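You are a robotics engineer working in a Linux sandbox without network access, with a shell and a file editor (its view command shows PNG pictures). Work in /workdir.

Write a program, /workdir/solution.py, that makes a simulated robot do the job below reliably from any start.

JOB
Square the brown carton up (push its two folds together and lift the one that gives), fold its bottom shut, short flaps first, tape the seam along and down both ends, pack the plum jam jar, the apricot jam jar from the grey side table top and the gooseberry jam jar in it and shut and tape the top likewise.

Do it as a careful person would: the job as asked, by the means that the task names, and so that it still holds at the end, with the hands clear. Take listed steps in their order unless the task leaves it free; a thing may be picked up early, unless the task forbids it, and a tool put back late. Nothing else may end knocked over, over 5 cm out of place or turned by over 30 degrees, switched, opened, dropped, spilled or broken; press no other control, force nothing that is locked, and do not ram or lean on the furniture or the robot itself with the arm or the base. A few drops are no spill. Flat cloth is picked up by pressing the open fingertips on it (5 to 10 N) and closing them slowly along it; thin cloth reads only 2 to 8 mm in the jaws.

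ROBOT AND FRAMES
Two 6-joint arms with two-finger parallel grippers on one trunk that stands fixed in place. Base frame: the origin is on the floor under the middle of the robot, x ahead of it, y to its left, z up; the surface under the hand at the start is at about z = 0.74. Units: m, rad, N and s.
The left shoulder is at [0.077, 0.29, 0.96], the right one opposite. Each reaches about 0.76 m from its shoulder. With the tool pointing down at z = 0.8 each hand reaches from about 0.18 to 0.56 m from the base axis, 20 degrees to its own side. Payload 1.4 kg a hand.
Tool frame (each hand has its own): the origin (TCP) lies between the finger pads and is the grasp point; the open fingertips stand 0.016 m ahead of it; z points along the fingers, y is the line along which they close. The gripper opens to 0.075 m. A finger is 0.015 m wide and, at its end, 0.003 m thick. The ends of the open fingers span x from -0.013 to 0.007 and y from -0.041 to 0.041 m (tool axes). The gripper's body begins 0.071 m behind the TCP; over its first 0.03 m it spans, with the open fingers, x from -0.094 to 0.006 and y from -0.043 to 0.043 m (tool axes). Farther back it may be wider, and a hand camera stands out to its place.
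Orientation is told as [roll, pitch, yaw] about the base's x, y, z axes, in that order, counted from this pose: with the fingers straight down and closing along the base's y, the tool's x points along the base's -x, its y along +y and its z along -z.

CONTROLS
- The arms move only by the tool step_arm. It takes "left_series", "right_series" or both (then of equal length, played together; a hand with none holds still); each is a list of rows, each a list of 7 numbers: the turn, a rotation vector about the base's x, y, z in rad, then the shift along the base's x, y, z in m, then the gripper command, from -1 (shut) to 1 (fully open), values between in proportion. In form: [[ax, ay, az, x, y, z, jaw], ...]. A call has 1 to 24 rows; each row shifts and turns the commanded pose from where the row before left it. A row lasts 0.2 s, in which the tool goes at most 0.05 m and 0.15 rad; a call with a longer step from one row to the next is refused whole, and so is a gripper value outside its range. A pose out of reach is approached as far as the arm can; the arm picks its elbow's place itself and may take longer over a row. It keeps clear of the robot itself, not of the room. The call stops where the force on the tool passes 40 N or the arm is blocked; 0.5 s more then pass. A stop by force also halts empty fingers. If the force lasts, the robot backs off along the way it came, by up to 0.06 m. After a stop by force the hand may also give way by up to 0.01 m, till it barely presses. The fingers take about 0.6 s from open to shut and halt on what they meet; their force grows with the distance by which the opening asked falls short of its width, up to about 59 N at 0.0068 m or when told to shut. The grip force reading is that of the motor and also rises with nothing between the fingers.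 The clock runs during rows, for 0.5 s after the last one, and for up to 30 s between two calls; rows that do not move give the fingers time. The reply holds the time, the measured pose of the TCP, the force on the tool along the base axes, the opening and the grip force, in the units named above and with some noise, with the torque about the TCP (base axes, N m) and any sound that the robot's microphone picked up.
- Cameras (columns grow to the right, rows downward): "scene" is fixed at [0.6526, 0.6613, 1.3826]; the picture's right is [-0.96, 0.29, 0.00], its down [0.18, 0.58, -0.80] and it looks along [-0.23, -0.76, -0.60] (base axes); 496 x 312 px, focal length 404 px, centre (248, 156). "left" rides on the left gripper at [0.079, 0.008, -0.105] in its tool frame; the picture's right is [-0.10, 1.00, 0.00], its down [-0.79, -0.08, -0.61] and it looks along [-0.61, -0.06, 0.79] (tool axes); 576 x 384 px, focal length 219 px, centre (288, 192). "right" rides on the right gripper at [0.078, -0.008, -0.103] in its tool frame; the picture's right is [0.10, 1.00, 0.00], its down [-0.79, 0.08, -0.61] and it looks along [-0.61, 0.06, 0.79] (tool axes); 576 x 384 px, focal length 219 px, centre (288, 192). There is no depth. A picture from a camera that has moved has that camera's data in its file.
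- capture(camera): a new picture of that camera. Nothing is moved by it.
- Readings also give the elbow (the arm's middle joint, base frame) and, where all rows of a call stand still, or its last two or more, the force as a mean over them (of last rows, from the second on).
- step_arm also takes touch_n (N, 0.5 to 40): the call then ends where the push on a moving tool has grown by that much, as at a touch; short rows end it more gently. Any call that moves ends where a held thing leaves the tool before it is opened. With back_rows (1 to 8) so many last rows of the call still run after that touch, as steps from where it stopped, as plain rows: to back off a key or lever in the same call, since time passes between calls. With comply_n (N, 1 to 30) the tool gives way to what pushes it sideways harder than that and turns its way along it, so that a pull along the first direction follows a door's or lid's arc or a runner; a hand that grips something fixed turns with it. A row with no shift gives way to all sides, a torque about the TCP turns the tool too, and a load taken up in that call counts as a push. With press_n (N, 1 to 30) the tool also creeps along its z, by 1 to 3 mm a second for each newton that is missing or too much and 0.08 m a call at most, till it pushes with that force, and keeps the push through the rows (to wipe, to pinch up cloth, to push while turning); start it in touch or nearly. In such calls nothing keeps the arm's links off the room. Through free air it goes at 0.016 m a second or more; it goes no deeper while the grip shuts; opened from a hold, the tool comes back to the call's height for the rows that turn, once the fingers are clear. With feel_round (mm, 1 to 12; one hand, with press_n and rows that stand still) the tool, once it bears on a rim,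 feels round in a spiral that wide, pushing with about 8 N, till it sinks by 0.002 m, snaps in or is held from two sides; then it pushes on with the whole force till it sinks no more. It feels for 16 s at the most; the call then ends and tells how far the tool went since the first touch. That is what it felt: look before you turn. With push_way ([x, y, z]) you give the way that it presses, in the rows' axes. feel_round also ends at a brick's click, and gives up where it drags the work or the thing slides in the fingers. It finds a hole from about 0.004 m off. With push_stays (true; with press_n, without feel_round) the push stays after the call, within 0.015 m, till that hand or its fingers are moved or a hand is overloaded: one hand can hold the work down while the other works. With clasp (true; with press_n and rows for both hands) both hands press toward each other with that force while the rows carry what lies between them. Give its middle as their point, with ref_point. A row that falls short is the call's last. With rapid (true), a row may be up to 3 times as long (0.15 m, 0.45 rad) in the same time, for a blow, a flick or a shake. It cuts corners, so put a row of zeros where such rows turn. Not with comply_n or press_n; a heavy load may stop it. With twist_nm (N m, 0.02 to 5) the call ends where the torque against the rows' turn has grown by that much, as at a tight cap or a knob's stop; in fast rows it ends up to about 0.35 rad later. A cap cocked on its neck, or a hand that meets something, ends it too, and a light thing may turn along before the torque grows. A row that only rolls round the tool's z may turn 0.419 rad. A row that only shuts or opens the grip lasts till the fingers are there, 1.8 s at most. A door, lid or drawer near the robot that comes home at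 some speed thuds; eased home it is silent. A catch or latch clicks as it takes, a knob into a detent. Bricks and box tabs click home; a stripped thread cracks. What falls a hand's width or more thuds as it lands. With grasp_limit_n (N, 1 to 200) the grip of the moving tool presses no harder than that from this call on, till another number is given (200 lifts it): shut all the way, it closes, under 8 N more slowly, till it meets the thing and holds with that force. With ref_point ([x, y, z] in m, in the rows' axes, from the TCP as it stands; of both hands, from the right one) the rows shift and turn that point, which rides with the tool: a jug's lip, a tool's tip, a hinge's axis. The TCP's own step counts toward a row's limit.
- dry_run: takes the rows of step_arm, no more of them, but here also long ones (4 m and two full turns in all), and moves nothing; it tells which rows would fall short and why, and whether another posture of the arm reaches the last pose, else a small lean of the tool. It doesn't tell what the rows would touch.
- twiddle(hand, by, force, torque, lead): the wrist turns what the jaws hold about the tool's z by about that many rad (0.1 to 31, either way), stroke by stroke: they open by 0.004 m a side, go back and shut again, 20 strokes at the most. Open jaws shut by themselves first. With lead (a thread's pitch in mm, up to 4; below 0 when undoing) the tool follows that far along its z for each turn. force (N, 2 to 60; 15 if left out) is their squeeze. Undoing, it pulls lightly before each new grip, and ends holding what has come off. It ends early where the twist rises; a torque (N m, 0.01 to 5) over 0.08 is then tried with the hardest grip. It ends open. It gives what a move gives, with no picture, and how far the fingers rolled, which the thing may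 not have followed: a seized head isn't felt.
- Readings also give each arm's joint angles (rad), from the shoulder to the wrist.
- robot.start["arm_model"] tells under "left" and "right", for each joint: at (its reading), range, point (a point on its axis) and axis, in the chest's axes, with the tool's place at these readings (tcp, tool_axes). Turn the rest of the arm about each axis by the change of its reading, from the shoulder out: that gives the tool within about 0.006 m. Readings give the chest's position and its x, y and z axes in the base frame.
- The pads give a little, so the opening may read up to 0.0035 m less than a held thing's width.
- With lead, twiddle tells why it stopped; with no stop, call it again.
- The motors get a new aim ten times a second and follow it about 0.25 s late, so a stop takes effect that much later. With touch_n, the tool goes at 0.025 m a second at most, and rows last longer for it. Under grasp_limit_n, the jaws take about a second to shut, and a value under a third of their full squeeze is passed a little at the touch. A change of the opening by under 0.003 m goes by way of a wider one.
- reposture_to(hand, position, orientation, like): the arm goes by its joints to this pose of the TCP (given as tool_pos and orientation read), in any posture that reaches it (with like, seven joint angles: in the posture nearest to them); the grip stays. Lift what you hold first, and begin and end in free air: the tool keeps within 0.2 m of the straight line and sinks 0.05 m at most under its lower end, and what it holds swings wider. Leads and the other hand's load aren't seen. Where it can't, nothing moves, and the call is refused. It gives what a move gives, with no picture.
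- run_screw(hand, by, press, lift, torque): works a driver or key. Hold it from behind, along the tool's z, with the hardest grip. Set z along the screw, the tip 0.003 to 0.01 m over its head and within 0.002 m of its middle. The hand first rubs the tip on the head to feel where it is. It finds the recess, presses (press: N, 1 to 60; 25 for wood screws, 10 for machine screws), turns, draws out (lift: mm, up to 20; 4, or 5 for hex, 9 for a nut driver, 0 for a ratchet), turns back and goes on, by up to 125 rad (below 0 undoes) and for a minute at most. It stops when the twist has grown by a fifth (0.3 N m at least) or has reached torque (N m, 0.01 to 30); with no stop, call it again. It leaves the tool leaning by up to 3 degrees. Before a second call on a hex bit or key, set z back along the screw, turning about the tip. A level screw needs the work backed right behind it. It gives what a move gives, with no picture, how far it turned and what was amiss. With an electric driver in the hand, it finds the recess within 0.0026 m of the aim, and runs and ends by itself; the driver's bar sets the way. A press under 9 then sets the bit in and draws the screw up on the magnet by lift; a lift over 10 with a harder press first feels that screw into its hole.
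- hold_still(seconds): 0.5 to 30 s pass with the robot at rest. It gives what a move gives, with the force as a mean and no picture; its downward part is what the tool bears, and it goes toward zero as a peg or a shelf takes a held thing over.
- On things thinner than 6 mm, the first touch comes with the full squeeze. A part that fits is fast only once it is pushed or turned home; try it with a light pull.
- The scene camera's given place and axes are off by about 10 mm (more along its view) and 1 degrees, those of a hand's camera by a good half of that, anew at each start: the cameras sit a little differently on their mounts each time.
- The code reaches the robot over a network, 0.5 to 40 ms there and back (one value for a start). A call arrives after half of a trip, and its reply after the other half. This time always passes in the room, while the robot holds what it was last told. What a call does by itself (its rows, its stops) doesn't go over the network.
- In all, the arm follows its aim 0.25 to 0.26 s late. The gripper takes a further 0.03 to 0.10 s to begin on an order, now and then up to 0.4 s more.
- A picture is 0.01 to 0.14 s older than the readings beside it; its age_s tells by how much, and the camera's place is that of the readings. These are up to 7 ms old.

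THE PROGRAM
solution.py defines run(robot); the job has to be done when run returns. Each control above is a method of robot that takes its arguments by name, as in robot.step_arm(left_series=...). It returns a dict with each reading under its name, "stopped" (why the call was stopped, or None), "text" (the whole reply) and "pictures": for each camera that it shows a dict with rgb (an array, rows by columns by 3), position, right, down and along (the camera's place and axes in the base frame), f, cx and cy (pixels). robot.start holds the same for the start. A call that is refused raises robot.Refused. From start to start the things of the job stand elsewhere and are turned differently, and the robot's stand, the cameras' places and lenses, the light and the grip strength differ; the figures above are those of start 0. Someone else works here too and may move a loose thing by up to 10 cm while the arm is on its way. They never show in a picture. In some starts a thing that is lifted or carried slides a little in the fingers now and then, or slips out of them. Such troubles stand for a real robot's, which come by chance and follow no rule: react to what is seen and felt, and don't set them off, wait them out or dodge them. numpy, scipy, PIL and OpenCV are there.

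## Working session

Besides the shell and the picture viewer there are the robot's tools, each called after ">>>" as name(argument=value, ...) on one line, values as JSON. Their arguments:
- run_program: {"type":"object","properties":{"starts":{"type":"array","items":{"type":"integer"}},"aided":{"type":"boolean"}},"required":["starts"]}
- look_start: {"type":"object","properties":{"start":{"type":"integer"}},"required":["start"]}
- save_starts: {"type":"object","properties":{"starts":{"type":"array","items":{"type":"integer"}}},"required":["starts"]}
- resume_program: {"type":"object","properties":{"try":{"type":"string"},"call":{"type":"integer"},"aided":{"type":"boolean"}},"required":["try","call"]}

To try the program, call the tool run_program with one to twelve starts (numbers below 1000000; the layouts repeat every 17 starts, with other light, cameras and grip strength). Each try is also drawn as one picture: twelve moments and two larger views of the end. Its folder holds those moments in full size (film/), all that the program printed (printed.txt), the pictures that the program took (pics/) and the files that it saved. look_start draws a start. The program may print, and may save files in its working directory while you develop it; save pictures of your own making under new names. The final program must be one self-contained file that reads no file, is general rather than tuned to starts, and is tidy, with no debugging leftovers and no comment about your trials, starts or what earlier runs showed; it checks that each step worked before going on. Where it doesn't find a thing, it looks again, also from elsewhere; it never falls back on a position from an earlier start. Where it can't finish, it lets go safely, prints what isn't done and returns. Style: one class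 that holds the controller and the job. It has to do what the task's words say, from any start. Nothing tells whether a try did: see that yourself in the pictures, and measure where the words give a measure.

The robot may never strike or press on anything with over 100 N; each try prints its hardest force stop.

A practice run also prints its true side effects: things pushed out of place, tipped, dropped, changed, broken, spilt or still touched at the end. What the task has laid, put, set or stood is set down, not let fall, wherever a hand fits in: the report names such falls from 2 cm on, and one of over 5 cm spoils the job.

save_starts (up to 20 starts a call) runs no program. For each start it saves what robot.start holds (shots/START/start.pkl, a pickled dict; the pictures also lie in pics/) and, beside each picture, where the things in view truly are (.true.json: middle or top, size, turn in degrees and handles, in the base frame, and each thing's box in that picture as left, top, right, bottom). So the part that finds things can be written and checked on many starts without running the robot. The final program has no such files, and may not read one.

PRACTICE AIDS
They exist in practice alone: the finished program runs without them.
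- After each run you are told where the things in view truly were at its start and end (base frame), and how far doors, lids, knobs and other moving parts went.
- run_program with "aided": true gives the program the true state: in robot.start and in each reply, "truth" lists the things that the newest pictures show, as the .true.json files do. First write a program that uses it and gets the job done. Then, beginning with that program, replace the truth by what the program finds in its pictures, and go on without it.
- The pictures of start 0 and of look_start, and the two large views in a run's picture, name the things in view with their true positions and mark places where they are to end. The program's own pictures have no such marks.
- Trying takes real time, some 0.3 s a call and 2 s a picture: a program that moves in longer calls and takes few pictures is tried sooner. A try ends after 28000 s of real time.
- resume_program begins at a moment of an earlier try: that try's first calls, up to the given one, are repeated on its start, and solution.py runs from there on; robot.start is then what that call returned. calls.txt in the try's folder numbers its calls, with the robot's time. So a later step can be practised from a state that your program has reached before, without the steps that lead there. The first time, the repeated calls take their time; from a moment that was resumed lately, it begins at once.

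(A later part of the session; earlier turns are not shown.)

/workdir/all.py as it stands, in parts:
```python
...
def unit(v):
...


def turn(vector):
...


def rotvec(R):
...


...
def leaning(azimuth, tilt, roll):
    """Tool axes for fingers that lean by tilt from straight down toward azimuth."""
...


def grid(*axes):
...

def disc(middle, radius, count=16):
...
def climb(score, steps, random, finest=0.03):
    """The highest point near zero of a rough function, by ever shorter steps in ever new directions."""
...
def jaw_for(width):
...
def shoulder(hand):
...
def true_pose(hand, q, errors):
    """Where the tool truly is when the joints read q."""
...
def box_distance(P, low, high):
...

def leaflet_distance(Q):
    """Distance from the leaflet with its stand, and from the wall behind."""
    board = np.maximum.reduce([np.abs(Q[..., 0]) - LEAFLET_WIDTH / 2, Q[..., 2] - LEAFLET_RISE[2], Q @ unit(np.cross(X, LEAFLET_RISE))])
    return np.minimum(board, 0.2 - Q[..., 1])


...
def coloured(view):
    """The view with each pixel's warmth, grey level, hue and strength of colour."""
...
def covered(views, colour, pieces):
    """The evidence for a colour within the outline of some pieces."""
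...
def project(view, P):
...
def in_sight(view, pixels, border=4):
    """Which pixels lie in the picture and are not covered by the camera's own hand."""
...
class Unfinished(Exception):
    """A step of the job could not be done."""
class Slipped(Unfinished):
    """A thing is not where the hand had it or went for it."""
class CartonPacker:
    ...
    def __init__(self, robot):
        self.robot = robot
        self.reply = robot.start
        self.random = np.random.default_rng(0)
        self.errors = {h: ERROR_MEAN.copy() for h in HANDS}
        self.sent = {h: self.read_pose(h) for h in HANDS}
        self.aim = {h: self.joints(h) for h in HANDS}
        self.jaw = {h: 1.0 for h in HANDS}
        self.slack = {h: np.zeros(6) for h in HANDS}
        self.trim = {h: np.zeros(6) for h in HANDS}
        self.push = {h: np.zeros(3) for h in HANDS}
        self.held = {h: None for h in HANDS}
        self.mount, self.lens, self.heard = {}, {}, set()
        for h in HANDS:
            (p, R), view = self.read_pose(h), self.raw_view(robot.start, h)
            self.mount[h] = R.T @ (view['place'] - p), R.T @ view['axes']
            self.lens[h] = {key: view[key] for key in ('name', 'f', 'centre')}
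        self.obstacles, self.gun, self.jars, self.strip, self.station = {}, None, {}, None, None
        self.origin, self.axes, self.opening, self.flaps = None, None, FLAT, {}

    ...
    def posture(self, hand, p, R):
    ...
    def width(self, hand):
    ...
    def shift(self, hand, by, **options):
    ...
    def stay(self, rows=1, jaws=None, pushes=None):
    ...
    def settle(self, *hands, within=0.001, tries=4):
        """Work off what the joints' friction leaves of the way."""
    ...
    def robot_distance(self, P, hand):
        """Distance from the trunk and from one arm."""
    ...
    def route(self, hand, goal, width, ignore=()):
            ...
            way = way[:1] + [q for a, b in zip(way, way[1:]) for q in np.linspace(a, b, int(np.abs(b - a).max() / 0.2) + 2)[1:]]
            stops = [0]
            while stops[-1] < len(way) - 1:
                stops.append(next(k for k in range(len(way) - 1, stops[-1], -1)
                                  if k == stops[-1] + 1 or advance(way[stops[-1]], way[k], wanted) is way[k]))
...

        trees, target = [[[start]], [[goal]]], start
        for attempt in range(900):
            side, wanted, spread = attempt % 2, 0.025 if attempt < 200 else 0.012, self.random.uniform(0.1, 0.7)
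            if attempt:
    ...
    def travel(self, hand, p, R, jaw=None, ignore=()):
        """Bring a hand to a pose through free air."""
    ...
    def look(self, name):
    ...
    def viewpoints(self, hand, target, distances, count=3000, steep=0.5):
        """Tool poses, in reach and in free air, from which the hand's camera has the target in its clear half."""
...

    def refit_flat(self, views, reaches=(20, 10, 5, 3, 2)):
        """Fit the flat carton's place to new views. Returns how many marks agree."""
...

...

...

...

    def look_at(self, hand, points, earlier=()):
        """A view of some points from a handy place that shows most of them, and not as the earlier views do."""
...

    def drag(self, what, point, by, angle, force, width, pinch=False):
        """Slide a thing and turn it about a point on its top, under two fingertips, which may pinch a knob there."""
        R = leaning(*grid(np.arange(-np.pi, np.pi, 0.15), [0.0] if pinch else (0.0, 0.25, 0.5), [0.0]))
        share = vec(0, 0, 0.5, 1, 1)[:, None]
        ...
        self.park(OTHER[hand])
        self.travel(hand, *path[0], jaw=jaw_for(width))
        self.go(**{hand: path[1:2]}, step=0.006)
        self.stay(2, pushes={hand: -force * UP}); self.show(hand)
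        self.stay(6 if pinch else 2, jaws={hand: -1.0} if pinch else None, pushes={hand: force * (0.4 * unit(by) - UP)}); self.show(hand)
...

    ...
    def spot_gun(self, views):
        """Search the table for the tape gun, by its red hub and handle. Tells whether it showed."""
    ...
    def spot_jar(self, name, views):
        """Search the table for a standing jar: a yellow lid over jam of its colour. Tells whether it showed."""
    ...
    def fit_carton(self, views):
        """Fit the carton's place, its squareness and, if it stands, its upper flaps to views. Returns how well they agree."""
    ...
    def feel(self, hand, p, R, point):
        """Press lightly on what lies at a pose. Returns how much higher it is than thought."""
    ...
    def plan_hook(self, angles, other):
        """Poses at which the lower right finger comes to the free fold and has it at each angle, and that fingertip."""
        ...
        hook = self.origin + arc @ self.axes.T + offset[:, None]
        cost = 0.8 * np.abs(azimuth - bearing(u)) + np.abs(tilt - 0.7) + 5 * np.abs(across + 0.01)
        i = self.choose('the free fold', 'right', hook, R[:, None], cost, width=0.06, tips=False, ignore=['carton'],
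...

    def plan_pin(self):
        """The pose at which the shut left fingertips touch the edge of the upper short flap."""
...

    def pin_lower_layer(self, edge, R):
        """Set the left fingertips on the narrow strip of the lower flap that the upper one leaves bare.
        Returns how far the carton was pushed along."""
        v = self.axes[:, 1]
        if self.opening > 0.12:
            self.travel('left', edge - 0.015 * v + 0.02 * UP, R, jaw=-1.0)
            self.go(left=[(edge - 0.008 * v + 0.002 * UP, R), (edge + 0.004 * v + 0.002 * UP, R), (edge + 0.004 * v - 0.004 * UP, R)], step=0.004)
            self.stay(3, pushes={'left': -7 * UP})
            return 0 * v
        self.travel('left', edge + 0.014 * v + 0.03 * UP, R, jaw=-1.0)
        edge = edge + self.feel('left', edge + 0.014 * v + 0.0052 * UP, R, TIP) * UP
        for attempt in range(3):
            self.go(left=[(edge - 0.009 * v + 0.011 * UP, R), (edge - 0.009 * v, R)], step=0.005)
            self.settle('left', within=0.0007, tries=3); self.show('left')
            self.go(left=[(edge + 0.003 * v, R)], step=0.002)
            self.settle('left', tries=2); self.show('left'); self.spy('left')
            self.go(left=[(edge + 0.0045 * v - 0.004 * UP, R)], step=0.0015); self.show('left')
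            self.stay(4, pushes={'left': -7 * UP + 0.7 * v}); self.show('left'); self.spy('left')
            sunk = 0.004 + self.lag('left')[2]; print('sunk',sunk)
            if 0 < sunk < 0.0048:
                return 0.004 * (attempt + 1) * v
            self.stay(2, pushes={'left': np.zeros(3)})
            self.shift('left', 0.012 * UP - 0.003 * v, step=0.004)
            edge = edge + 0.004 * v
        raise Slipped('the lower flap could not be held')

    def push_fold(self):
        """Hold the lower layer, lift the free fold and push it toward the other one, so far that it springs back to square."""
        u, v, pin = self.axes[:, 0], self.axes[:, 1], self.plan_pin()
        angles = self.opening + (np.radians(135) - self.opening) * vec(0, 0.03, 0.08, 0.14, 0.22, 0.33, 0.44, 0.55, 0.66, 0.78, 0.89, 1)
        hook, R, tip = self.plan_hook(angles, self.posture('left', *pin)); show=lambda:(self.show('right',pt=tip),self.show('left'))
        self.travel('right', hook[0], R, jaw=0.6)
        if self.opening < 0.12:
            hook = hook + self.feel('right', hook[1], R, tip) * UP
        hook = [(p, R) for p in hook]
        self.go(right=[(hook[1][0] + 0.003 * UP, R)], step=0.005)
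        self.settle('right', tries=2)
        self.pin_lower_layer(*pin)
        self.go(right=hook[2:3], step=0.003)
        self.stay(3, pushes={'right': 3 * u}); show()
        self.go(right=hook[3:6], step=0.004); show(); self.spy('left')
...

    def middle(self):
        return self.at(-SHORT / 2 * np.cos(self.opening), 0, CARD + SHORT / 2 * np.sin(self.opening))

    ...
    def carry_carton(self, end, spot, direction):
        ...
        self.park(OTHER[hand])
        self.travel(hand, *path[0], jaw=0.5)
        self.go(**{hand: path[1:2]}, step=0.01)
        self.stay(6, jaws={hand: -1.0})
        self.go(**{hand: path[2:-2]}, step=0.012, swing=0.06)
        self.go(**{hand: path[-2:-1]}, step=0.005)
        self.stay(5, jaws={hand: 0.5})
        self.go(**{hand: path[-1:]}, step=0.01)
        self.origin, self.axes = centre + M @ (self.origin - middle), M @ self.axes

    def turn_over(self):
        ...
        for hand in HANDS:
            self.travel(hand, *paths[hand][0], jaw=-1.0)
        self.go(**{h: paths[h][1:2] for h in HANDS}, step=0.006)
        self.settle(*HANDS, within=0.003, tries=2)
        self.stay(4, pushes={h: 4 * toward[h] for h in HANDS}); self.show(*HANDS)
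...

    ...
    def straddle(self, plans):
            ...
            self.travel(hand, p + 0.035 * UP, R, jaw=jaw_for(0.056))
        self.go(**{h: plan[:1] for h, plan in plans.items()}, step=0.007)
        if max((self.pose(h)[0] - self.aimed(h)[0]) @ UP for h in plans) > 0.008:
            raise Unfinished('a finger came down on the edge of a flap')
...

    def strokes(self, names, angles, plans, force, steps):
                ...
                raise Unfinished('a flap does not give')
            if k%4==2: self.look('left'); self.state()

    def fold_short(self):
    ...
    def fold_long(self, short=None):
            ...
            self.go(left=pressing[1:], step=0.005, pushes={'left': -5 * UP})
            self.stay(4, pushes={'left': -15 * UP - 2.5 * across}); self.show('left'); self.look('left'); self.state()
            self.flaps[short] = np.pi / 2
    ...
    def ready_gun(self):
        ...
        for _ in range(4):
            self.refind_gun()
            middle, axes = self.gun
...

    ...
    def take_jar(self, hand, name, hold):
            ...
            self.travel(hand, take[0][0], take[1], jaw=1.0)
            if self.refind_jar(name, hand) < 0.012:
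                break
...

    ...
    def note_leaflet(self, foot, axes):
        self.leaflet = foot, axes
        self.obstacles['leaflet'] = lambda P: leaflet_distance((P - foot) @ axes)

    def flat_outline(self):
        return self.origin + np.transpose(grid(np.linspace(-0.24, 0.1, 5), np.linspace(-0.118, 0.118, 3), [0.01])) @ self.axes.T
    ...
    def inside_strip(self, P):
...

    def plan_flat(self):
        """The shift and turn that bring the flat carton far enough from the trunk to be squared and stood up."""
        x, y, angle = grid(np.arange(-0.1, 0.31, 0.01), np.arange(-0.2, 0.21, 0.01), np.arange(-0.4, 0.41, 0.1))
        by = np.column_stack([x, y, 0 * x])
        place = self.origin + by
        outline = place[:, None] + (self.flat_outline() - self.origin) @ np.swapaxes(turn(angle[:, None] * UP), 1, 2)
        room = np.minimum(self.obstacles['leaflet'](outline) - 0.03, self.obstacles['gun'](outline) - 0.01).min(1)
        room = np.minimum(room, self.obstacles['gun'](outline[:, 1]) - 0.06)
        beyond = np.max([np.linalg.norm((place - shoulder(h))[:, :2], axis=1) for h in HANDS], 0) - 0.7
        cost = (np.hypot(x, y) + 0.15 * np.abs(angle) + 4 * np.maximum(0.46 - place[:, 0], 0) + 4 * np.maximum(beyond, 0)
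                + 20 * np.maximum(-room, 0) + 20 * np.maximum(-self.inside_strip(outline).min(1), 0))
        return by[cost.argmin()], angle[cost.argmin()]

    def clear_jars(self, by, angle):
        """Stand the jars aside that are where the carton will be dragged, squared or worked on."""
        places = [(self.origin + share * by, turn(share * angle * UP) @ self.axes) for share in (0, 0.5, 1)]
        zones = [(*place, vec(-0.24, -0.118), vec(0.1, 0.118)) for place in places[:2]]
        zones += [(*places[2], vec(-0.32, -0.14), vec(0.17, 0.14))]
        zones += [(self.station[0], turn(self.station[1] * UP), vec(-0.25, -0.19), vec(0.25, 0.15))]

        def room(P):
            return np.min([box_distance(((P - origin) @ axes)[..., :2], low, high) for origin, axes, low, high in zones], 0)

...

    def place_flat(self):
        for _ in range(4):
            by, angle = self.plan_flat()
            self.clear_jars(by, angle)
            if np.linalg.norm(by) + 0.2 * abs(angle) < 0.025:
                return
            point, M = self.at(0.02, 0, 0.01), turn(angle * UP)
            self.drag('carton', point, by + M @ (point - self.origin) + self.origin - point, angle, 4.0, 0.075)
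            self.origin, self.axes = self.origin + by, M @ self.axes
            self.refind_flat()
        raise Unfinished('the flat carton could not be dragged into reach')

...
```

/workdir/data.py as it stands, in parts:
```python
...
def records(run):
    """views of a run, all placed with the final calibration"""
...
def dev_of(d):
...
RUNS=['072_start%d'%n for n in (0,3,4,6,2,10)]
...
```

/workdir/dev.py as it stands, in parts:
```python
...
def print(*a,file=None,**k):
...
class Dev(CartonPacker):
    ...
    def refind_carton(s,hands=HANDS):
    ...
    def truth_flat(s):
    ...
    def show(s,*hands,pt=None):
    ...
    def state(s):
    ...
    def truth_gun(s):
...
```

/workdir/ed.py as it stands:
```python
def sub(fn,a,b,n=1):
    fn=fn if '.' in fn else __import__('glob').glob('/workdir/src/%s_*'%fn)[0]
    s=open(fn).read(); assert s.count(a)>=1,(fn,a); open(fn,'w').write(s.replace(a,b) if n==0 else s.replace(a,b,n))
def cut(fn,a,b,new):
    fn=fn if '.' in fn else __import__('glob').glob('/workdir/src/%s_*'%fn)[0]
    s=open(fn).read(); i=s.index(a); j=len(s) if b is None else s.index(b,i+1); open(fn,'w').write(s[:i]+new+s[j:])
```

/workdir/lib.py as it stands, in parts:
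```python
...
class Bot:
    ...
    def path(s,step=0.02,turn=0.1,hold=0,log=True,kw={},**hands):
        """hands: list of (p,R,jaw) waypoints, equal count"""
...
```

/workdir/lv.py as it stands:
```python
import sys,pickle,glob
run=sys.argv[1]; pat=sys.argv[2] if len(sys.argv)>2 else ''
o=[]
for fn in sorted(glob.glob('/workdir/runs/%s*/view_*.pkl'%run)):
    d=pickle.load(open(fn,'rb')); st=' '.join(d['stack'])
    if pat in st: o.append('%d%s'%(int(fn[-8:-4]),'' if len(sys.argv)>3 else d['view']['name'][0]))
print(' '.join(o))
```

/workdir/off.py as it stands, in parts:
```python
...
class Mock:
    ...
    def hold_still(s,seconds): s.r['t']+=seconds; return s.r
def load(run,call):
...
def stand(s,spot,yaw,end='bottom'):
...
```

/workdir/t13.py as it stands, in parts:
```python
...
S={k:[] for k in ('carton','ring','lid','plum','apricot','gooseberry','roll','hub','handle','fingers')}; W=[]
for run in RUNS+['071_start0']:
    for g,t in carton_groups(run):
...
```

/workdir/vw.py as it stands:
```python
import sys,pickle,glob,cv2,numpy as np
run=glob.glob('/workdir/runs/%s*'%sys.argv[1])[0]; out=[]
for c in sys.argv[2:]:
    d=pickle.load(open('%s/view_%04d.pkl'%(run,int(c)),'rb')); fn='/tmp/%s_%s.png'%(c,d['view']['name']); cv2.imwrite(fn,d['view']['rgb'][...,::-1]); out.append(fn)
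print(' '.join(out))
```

```bash
cd /workdir; cat > t18.py <<'E'
from data import *
for run in RUNS+['069_start0','071_start0']:
    o=run[2:]+':'
    for d in records(run):
        s=dev_of(d); V=[coloured(d['view'])]; T=s.robot.T
        if 'refind_gun' in d['stack']:
            ok=s.spot_gun(V); p,A=s.truth_gun(); o+=' G%d%s'%(d['call'],f(np.array(s.sure),2))+('%s%.1f'%(f((s.gun[0]-p)[:2]*1000,1),np.degrees(rotvec(s.gun[1]@A.T)[2])) if ok else '-')
        if 'refind_flat' in d['stack']:
            a,A=s.truth_flat(); a,A=s.cal(a),s.gauge[0]@A; pre=s.origin-a; ag=s.fit_carton(V); e=s.origin-a; n=s.refit_flat(V,(6,3,2)); o+=' F%d%s%s%s%.1f n%d %.2f'%(d['call'],f(pre[:2]*1000),f(e[:2]*1000,1),f((s.origin-a)[:2]*1000,1),np.degrees(rotvec(s.axes@A.T)[2]),n,ag)
        if 'refind_jar' in d['stack']:
            p=s.pose if 0 else None; tcp=true_pose(d['view']['name'],d['view']['q'],s.errors[d['view']['name']])[0]; n=min(JARS,key=lambda n:np.linalg.norm(s.jars[n]-tcp))
            ok=s.spot_jar(n,V); o+=' '+n[0].upper().replace('G','B')+'%d'%d['call']+(f((s.jars[n]-s.cal(T[n+' jam jar']['centre']))[:2]*1000)+f(np.array(s.sure),1) if ok else '-')
    P(o)
E
python3 t18.py; python3 mont.py 4 0.55 $(python3 vw.py 072_start4 78 91 416 434) $(python3 vw.py 072_start3 $(python3 lv.py 072_start3 refind_jar n)) $(python3 vw.py 072_start6 $(python3 lv.py 072_start6 refind_gun n))
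```

```text
2_start0: G63(0.98,0.96)(1.2,-0.5)1.7 G76(0.98,0.87)(-1.0,2.9)1.9 B80(-8,-3)(1.0,0.3) A94(-7,0)(1.0,0.3) F114(13,2)(3.7,0.7)(1.1,3.6)0.0 n191 0.97
2_start3: G61(0.98,0.95)(2.5,-2.2)0.2 G73(0.98,0.87)(3.1,-0.7)1.1 A78(8,4)(1.0,0.3) P92(-14,2)(1.0,0.3) F112(3,2)(3.7,0.2)(2.2,2.5)0.1 n181 0.97
2_start4: G63(0.97,0.94)(2.8,-1.2)3.0 G74(0.98,0.90)(5.0,-1.8)0.1 A78(-13,6)(1.0,0.3) B91(-7,3)(1.0,0.3) F111(28,2)(1.6,2.8)(0.3,3.9)-0.2 n188 0.97 G265(0.98,0.89)(0.3,-1.2)-0.2 P416(-13,1)(1.0,0.3) P434(-1,1)(1.0,0.3)
2_start6: G60(0.98,0.97)(2.1,-2.4)0.2 G72(0.98,0.93)(0.8,1.7)0.7 A77(-10,9)(0.9,0.3) B91(-12,6)(1.0,0.3) P105(-7,4)(0.8,0.3)
2_start2: G63(0.97,0.95)(2.7,0.7)0.4 G75(0.98,0.91)(-0.4,3.2)1.6 P80(-4,2)(0.9,0.3) F101(3,0)(-1.9,0.8)(-3.0,1.1)0.2 n152 0.98 F112(3,-1)(-2.0,4.0)(-2.5,2.3)0.7 n145 0.98 F123(2,-2)(-1.2,4.5)(-2.6,2.7)0.6 n154 0.98 F135(1,-1)(2.7,0.1)(2.2,-0.3)-0.6 n174 0.98
2_start10: G61(0.98,0.95)(2.6,-2.5)-0.3 G73(0.98,0.88)(3.3,0.1)1.4 P77(0,4)(1.0,0.3) A90(-8,-1)(1.0,0.3) F110(7,3)(3.4,1.0)(2.5,1.9)-0.1 n180 0.97
9_start0: G61(0.98,0.97)(3.3,0.6)2.1 G73(0.98,0.88)(2.4,2.2)0.9 B78(-8,-2)(1.0,0.3) A96(-8,2)(1.0,0.3) F120(15,1)(0.5,-1.6)(-0.1,-1.4)0.1 n56 0.98
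1_start0: G270(0.98,0.91)(0.7,2.1)0.4 P403(-3,3)(0.8,0.3) P417(-2,1)(0.9,0.3)
```

View /workdir/v/m.png

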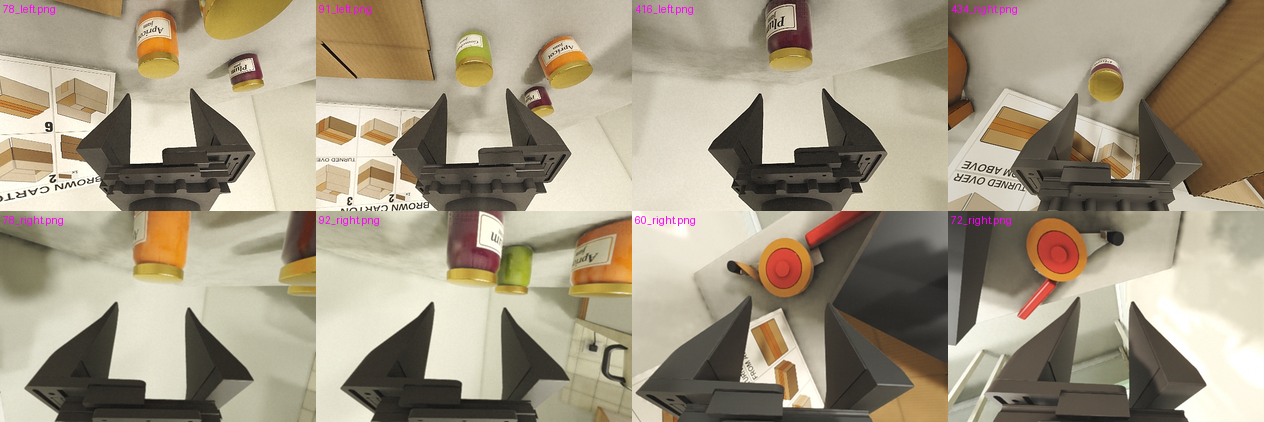

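```bash
cd /workdir; cat > t19.py <<'E'
from data import *
D=[]
for run in RUNS+['069_start0','071_start0']:
    for d in records(run):
        if 'refind_jar' in d['stack']:
            s=dev_of(d); tcp=true_pose(d['view']['name'],d['view']['q'],s.errors[d['view']['name']])[0]; n=min(JARS,key=lambda n:np.linalg.norm(s.jars[n]-tcp))
            foot=s.cal(d['T'][n+' jam jar']['centre'])-0.031*UP; v=coloured(d['view']); e=unit((foot-v['place'])*(1,1,0)); D.append((v,foot,np.column_stack([e,np.cross(UP,e),UP])))
rnd=np.random.default_rng(0)
for r,t in ((0.0255,0.012),(0.026,0.012),(0.0265,0.012),(0.027,0.012),(0.0265,0.009)):
    E=[];S=0
    for v,foot,B in D:
        sc,x=climb(lambda x:covered([v],'lid',[np.vstack([disc(foot+B@x+z*UP,r,24) for z in (JAR_HEIGHT-t,JAR_HEIGHT)])]),vec(.006,.006,.004),rnd,0.02); E.append(x); S+=sc
    E=np.array(E)*1000; P(r,t,'score',int(S),f(E.mean(0),1),f(E.std(0),1))
    if r==0.026: P(' '.join(f(e) for e in E))
E
python3 t19.py
```

```text
0.0255 0.012 score 44008 (4.3,0.7,-7.1) (5.5,1.8,3.1)
0.026 0.012 score 43978 (6.5,0.7,-8.5) (5.8,1.8,3.1)
(14,1,-8) (7,-2,-12) (16,3,-5) (-2,3,-2) (5,0,-9) (6,-1,-12) (13,1,-13) (4,1,-7) (5,2,-10) (-4,1,-5) (-1,-3,-11) (0,0,-6) (14,3,-6) (7,2,-5) (12,2,-7) (5,-2,-11) (12,2,-14) (3,0,-9)
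0.0265 0.012 score 43664 (7.3,0.9,-9.2) (6.5,1.9,3.4)
0.027 0.012 score 43455 (9.3,1.0,-10.3) (7.5,1.8,4.6)
0.0265 0.009 score 43653 (6.3,0.8,-8.8) (7.6,2.0,4.1)
```

```bash
cd /workdir; sed -i 's/for r,t in (.*):$/for r,t in ((0.024,0.010),(0.024,0.012),(0.0245,0.012),(0.025,0.012),(0.025,0.010),(0.0245,0.014)):/; s/r==0.026/(r,t)==(0.0245,0.012)/' t19.py; python3 t19.py; python3 -c "
import json;print([t for t in json.load(open('shots/0/pics/000_scene.true.json'))['things'] if 'plum' in t['name']])"
```

```text
0.024 0.01 score 44293 (-1.0,0.7,-3.5) (3.3,1.8,2.9)
0.024 0.012 score 44358 (-0.9,0.7,-3.7) (4.1,1.8,2.7)
0.0245 0.012 score 44200 (1.2,0.8,-5.2) (3.4,1.8,3.0)
(0,1,-4) (6,-2,-10) (8,3,-4) (-4,2,-1) (1,0,-7) (-2,-1,-4) (3,1,-10) (1,1,-3) (3,3,-9) (-4,2,-5) (-2,-3,-7) (-2,0,-2) (4,3,-2) (-3,2,-1) (6,2,-5) (1,-2,-7) (4,2,-11) (1,0,-4)
0.025 0.012 score 44102 (2.3,0.8,-5.9) (5.6,1.7,3.3)
0.025 0.01 score 43879 (1.7,0.7,-5.3) (4.3,1.8,2.9)
0.0245 0.014 score 44331 (1.5,0.7,-5.1) (3.9,1.8,2.8)
[{'name': 'plum jam jar', 'centre': [0.693, 0.174, 0.771], 'size': [0.051, 0.051, 0.062], 'yaw': -81.0, 'tilt': 0, 'foot_top_z': [0.74, 0.802], 'box': [120, 266, 155, 311]}]
```

```bash
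cd /workdir; grep -h "^     jar" runs/072*/log.txt | grep -v "(0,0,0)"; sed -n '/CK long/,/CK taped/p' runs/072_start4/log.txt | cut -c1-140
```

```text
     jar plum (-3,-1,0) 0 True
CK long call 317
steady (0.400,1.100,-1.571,0.075,0.081)
[329] -122 -50 roller (-121.5,-0.9,-52.6) a 97 F (-0.2,1.4,1.4) left (64,-10,1) (0.8,0.7,-10.9)
[331] -116 -50 roller (-110.3,0.1,-50.1) a 98 F (5.2,1.3,0.4) left (64,-10,0) (-2.0,0.6,-18.7)
   [332] heard: rip, rip
[332] -116 -3 roller (-109.9,0.5,-2.3) a 98 F (5.2,1.2,1.9) left (64,-10,0) (-2.0,0.6,-18.6)
[333] -107 20 roller (-94.6,-0.2,17.4) a 99 F (-0.4,2.4,0.7) left (64,-10,0) (-2.0,0.6,-18.7)
[334] -95 20 roller (-89.3,0.1,17.9) a 98 F (-0.6,1.5,0.8) left (64,-10,1) (-0.2,0.6,-11.7)
   [335] heard: rip
[335] -93 12 roller (-89.1,-0.6,13.5) a 98 F (-0.3,0.4,-6.3) left (64,-10,1) (-0.2,0.7,-11.7)
   [336] heard: rip, rip
[336] -30 12 roller (-30.7,-2.2,13.5) a 90 F (0.2,1.0,-5.5) left (64,-10,1) (-0.1,0.7,-11.6)
CK half call 337
   [342] heard: rip, rip, rip, rip
   [343] heard: rip, rip, rip
[343] 82 13 roller (81.0,-1.1,13.1) a 54 F (0.5,0.1,-6.4) left (83,-67,-37) (0.8,-0.6,-9.9)
   [344] heard: rip
[344] 94 13 roller (91.8,0.2,13.3) a 49 F (0.2,-1.1,-7.3) left (83,-67,-37) (0.9,-0.6,-9.9)
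CK edge call 345
[346] 91 13 roller (88.5,-2.0,16.2) a 49 F (0.6,0.1,-1.5) left (83,-67,-37) (0.9,-0.6,-9.9)
[347] 120 13 roller (122.4,-0.4,10.3) a 48 F (-0.3,-0.3,-0.2) left (83,-67,-37) (0.9,-0.6,-9.9)
[348] 120 -12 roller (122.2,-0.7,-15.6) a 47 F (-0.4,-0.5,-0.5) left (83,-67,-37) (0.8,-0.6,-10.0)
   [351] heard: rip
[351] 113 -14 roller (102.9,5.2,-13.9) a 46 F (-5.0,0.3,-0.3) left (82,-67,-37) (3.7,-0.5,-10.2)
   [352] heard: rip
[352] 113 -55 roller (103.0,6.7,-60.7) a 45 F (-5.1,0.1,-0.5) left (82,-67,-38) (3.7,-0.5,-10.2)
CK down call 353
   [354] heard: snap
[354] 102 -55 roller (106.4,-4.4,-50.8) a 58 F (-6.0,0.2,-1.8) left (82,-67,-38) (3.7,-0.5,-10.2)
[355] 108 -55 roller (116.5,-5.1,-55.4) a 60 F (-0.3,1.3,0.3) left (81,-67,-38) (1.4,-0.4,-10.5)
[356] 142 -30 roller (146.0,-0.3,-33.6) a 59 F (-0.3,0.3,0.2) left (81,-67,-38) (1.4,-0.4,-10.5)
     truth 11 res 1.0 moved (18,-3,0) (0.1,0.0,6.1) open 87.2 bb:90 lb:92 rb:92 fb:90
CK taped call 373
```

```bash
cd /workdir; python3 - <<'E'
from ed import *
# squaring
sub('d',"np.abs(tilt - 0.7) + 5 * np.abs(across + 0.01)","2 * np.abs(tilt - 0.4) + 10 * np.abs(across + 0.02)")
cut('d','    def pin_lower_layer','    def middle(','''    def pin_lower_layer(self, edge, R):
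        """Set the left fingertips on the narrow strip of the lower flap that the upper one leaves bare."""
        v = self.axes[:, 1]
        if self.opening > FLAT:
            self.travel('left', edge - 0.015 * v + 0.02 * UP, R, jaw=-1.0)
            self.go(left=[(edge - 0.008 * v + 0.002 * UP, R), (edge + 0.004 * v + 0.002 * UP, R), (edge + 0.004 * v - 0.004 * UP, R)], step=0.004)
            return
        self.travel('left', edge + 0.014 * v + 0.03 * UP, R, jaw=-1.0)
        self.confirm_carton('left')
        edge = edge + self.feel('left', edge + 0.014 * v + 0.0052 * UP, R, TIP) * UP
        for _ in range(3):
            self.go(left=[(edge - 0.01 * v + 0.011 * UP, R), (edge - 0.01 * v, R)], step=0.005)
            self.settle('left', within=0.0007, tries=3); self.show('left')
            self.go(left=[(edge + 0.004 * v, R)], step=0.002)
            self.settle('left', tries=2); self.show('left')
            self.go(left=[(edge + 0.0055 * v - 0.004 * UP, R)], step=0.0015); self.show('left')
            self.stay(4, pushes={'left': -7 * UP + 0.7 * v}); self.show('left'); self.spy('left')
            sunk = 0.004 + self.lag('left')[2]; print('sunk',sunk)
            if 0 < sunk < 0.0048:
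                return
            self.stay(2, pushes={'left': np.zeros(3)})
            self.shift('left', 0.012 * UP - 0.003 * v, step=0.004)
            edge = edge + 0.004 * v
        raise Slipped('the lower flap could not be held')

    def push_fold(self):
        """Hold the lower layer, lift the free fold and push it toward the other one, so far that it springs back to square."""
        u, v, pin = self.axes[:, 0], self.axes[:, 1], self.plan_pin()
        shares = vec(0, 0, 0.025, 0.05, 0.08, 0.11, 0.15, 0.22, 0.33, 0.44, 0.55, 0.66, 0.78, 0.89, 1)
        angles = self.opening + (np.radians(135) - self.opening) * shares
        hook, R, tip = self.plan_hook(angles, self.posture('left', *pin)); show=lambda:(self.show('right',pt=tip),self.show('left'))
        self.travel('right', hook[0], R, jaw=0.6)
        self.confirm_carton('right')
        if self.opening == FLAT:
            hook = hook + self.feel('right', hook[1], R, tip) * UP
        self.go(right=[(hook[1] + 0.003 * UP, R)], step=0.005)
        self.settle('right', tries=2)
        self.pin_lower_layer(*pin)
        self.stay(4, pushes={'left': -14 * UP + v})
        self.go(right=[(hook[2], R)], step=0.003)
        slid = 0.0
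        for p, angle in zip(hook[2:], angles):
            force = np.interp(angle, np.radians([20, 35, 60, 90]), [5.0, 4.0, 2.5, 1.5])
            self.go(right=[(p + slid * u, R)], step=0.004 + 0.003 * angle, rest=int(angle < 0.4),
                    pushes={'right': force * (u - (angle > 1.5) * UP), 'left': -14 * UP + v - 0.3 * force * u}); show()
            if angle < 0.4:
                slid -= self.lag('right', tip) @ u; print('slid %.1f'%(slid*1000))
            if 0.2<angle<0.25 or 0.5<angle<0.6: self.spy('left')
            if slid > 0.025:
                break
        else:
            self.robot.hold_still(seconds=20)
            self.go(right=[(p + slid * u, R) for p in hook[-2:1 + np.searchsorted(angles, 1.4):-1]], step=0.015, pushes={'right': np.zeros(3)})
            self.opening = np.pi / 2
        self.shift('right', -0.04 * u + 0.02 * UP, pushes={'right': np.zeros(3)})
        self.stay(2, pushes={'left': np.zeros(3)})
        self.shift('left', -0.03 * v + 0.02 * UP, step=0.008)

    def square_up(self):
        if self.opening == FLAT:
            self.place_flat()
        if self.opening < np.radians(82):
            self.push_fold()
            self.refind_carton(); self.ck('opened')
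        if self.opening < np.radians(82):
            raise Unfinished('the carton sprang back')
        self.square = True

''')
sub('d','''        self.travel(hand, *path[0], jaw=0.5)
        self.go(**{hand: path[1:2]}, step=0.01)
        self.stay(6, jaws={hand: -1.0})
''','''        self.travel(hand, *path[0], jaw=0.5)
        self.confirm_carton(hand)
        self.go(**{hand: path[1:2]}, step=0.01)
        self.stay(6, jaws={hand: -1.0}); self.show(hand)
        if self.width(hand) < 0.0005:
            raise Slipped('the fingers missed the flap')
''')
sub('d','''            self.travel(hand, *paths[hand][0], jaw=-1.0)
''','''            self.travel(hand, *paths[hand][0], jaw=-1.0)
        self.confirm_carton('right')
''')
sub('e','''        self.go(**{h: plan[:1] for h, plan in plans.items()}, step=0.007)
''','''        self.confirm_carton(hand)
        self.go(**{h: plan[:1] for h, plan in plans.items()}, step=0.007)
''')
sub('e',"            if k%4==2: self.look('left'); self.state()\n","")
sub('e',"; self.show('left'); self.look('left'); self.state()","; self.show('left')",0)
# routing
sub('c',"for attempt in range(900):","for attempt in range(3000):")
sub('c',"0.025 if attempt < 200 else 0.012,","0.025 if attempt < 200 else 0.012 if attempt < 1000 else 0.006,")
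cut('c','    def refit_flat','    def drag(','''    def look_at(self, hand, points, earlier=(), facing=None):
        """A view of some points from a handy place that shows most of them, and not as the earlier views do."""
        target = points.mean(0)
        size = np.linalg.norm(points - target, axis=1).max()
        p, R, q = self.viewpoints(hand, target, (0.19 + 0.5 * size, 0.27 + size), count=6000)
        if not len(q):
            return self.look(hand)
        place = p + R @ self.mount[hand][0]
        view = {**self.lens[hand], 'place': place[:, None], 'axes': R @ self.mount[hand][1], 'width': self.width(hand)}
        lines = place[:, None] + np.linspace(0.1, 0.9, 7)[:, None, None, None] * (points - place[:, None])
        seen = in_sight(view, project(view, points)) & (self.robot_distance(lines, OTHER[hand]) > 0).all(0)
        score = seen.mean(1) - 0.08 * np.linalg.norm(q - self.aim[hand], axis=1)
        for other in earlier:
            score -= np.maximum(unit(place - target) @ unit(other['place'] - target) - 0.6, 0)
        if facing is not None:
            score += 3 * np.minimum(unit(place - target) @ facing, 0.5)
        self.travel(hand, p[score.argmax()], R[score.argmax()])
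        return self.look(hand)

''')
cut('c','    def drag(','        R = leaning(*grid(np.arange(-np.pi, np.pi, 0.15), [0.0] if pinch','''    def drag(self, what, point, by, angle, force, width, pinch=False):
        """Slide a thing under two fingertips. If they pinch a knob on it, they can also turn it."""
''')
sub('c','''        self.travel(hand, *path[0], jaw=jaw_for(width))
''','''        self.travel(hand, *path[0], jaw=jaw_for(width))
        (self.confirm_gun if pinch else self.confirm_carton)(hand)
''')
sub('c',"self.origin, self.axes, self.opening, self.flaps = None, None, FLAT, {}","self.origin, self.axes, self.opening, self.flaps, self.square = None, None, FLAT, {}, False")
# layout
sub('b','''def leaflet_distance(Q):
    """Distance from the leaflet with its stand, and from the wall behind."""''','''def counter_distance(Q):
    """Distance from the room left of the leaflet and off the table's near edge, where higher furniture may stand."""
    return box_distance(Q, vec(-2, -2, -1), vec(-0.43, -0.34, 0.17))


def leaflet_distance(Q):
    """Distance from the leaflet with its stand, and from the wall behind."""''')
sub('h','''leaflet_distance((P - foot) @ axes)
''','''leaflet_distance((P - foot) @ axes)
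        self.obstacles['counter'] = lambda P: counter_distance((P - foot) @ axes)
''')
cut('h','    def plan_flat','        def room(P):','''    def plan_flat(self):
        """The shift that brings the flat carton far enough from the trunk to be squared and stood up."""
        x, y = grid(np.arange(-0.1, 0.31, 0.01), np.arange(-0.2, 0.21, 0.01))
        by = np.column_stack([x, y, 0 * x])
        place, outline = self.origin + by, self.flat_outline() + by[:, None]
        room = np.minimum(self.obstacles['leaflet'](outline) - 0.03, self.obstacles['gun'](outline) - 0.01).min(1)
        room = np.minimum(room, self.obstacles['gun'](outline[:, 1]) - 0.06)
        beyond = np.max([np.linalg.norm((place - shoulder(h))[:, :2], axis=1) for h in HANDS], 0) - 0.7
        cost = (np.hypot(x, y) + 4 * np.maximum(0.465 - place[:, 0], 0) + 4 * np.maximum(beyond, 0)
                + 20 * np.maximum(-room, 0) + 20 * np.maximum(-self.inside_strip(outline).min(1), 0))
        return by[cost.argmin()]

    def clear_jars(self, by):
        """Stand the jars aside that are where the carton will be dragged, squared or worked on."""
        zones = [(self.origin + share * by, self.axes, vec(-0.24, -0.118), vec(0.1, 0.118)) for share in (0, 0.5)]
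        zones += [(self.origin + by, self.axes, vec(-0.32, -0.14), vec(0.17, 0.14))]
        zones += [(self.station[0], turn(self.station[1] * UP), vec(-0.25, -0.19), vec(0.25, 0.15))]

''')
cut('h','    def place_flat',None,'''    def place_flat(self):
        for _ in range(4):
            by = self.plan_flat()
            self.clear_jars(by)
            if np.linalg.norm(by) < 0.025:
                return
            self.drag('carton', self.at(0.02, 0, 0.01), by + 0.008 * unit(by), 0.0, 4.0, 0.075)
            self.origin = self.origin + by
            self.refind_carton()
        raise Unfinished('the flat carton could not be dragged into reach')
''')
E
```

```text
(no output)
```

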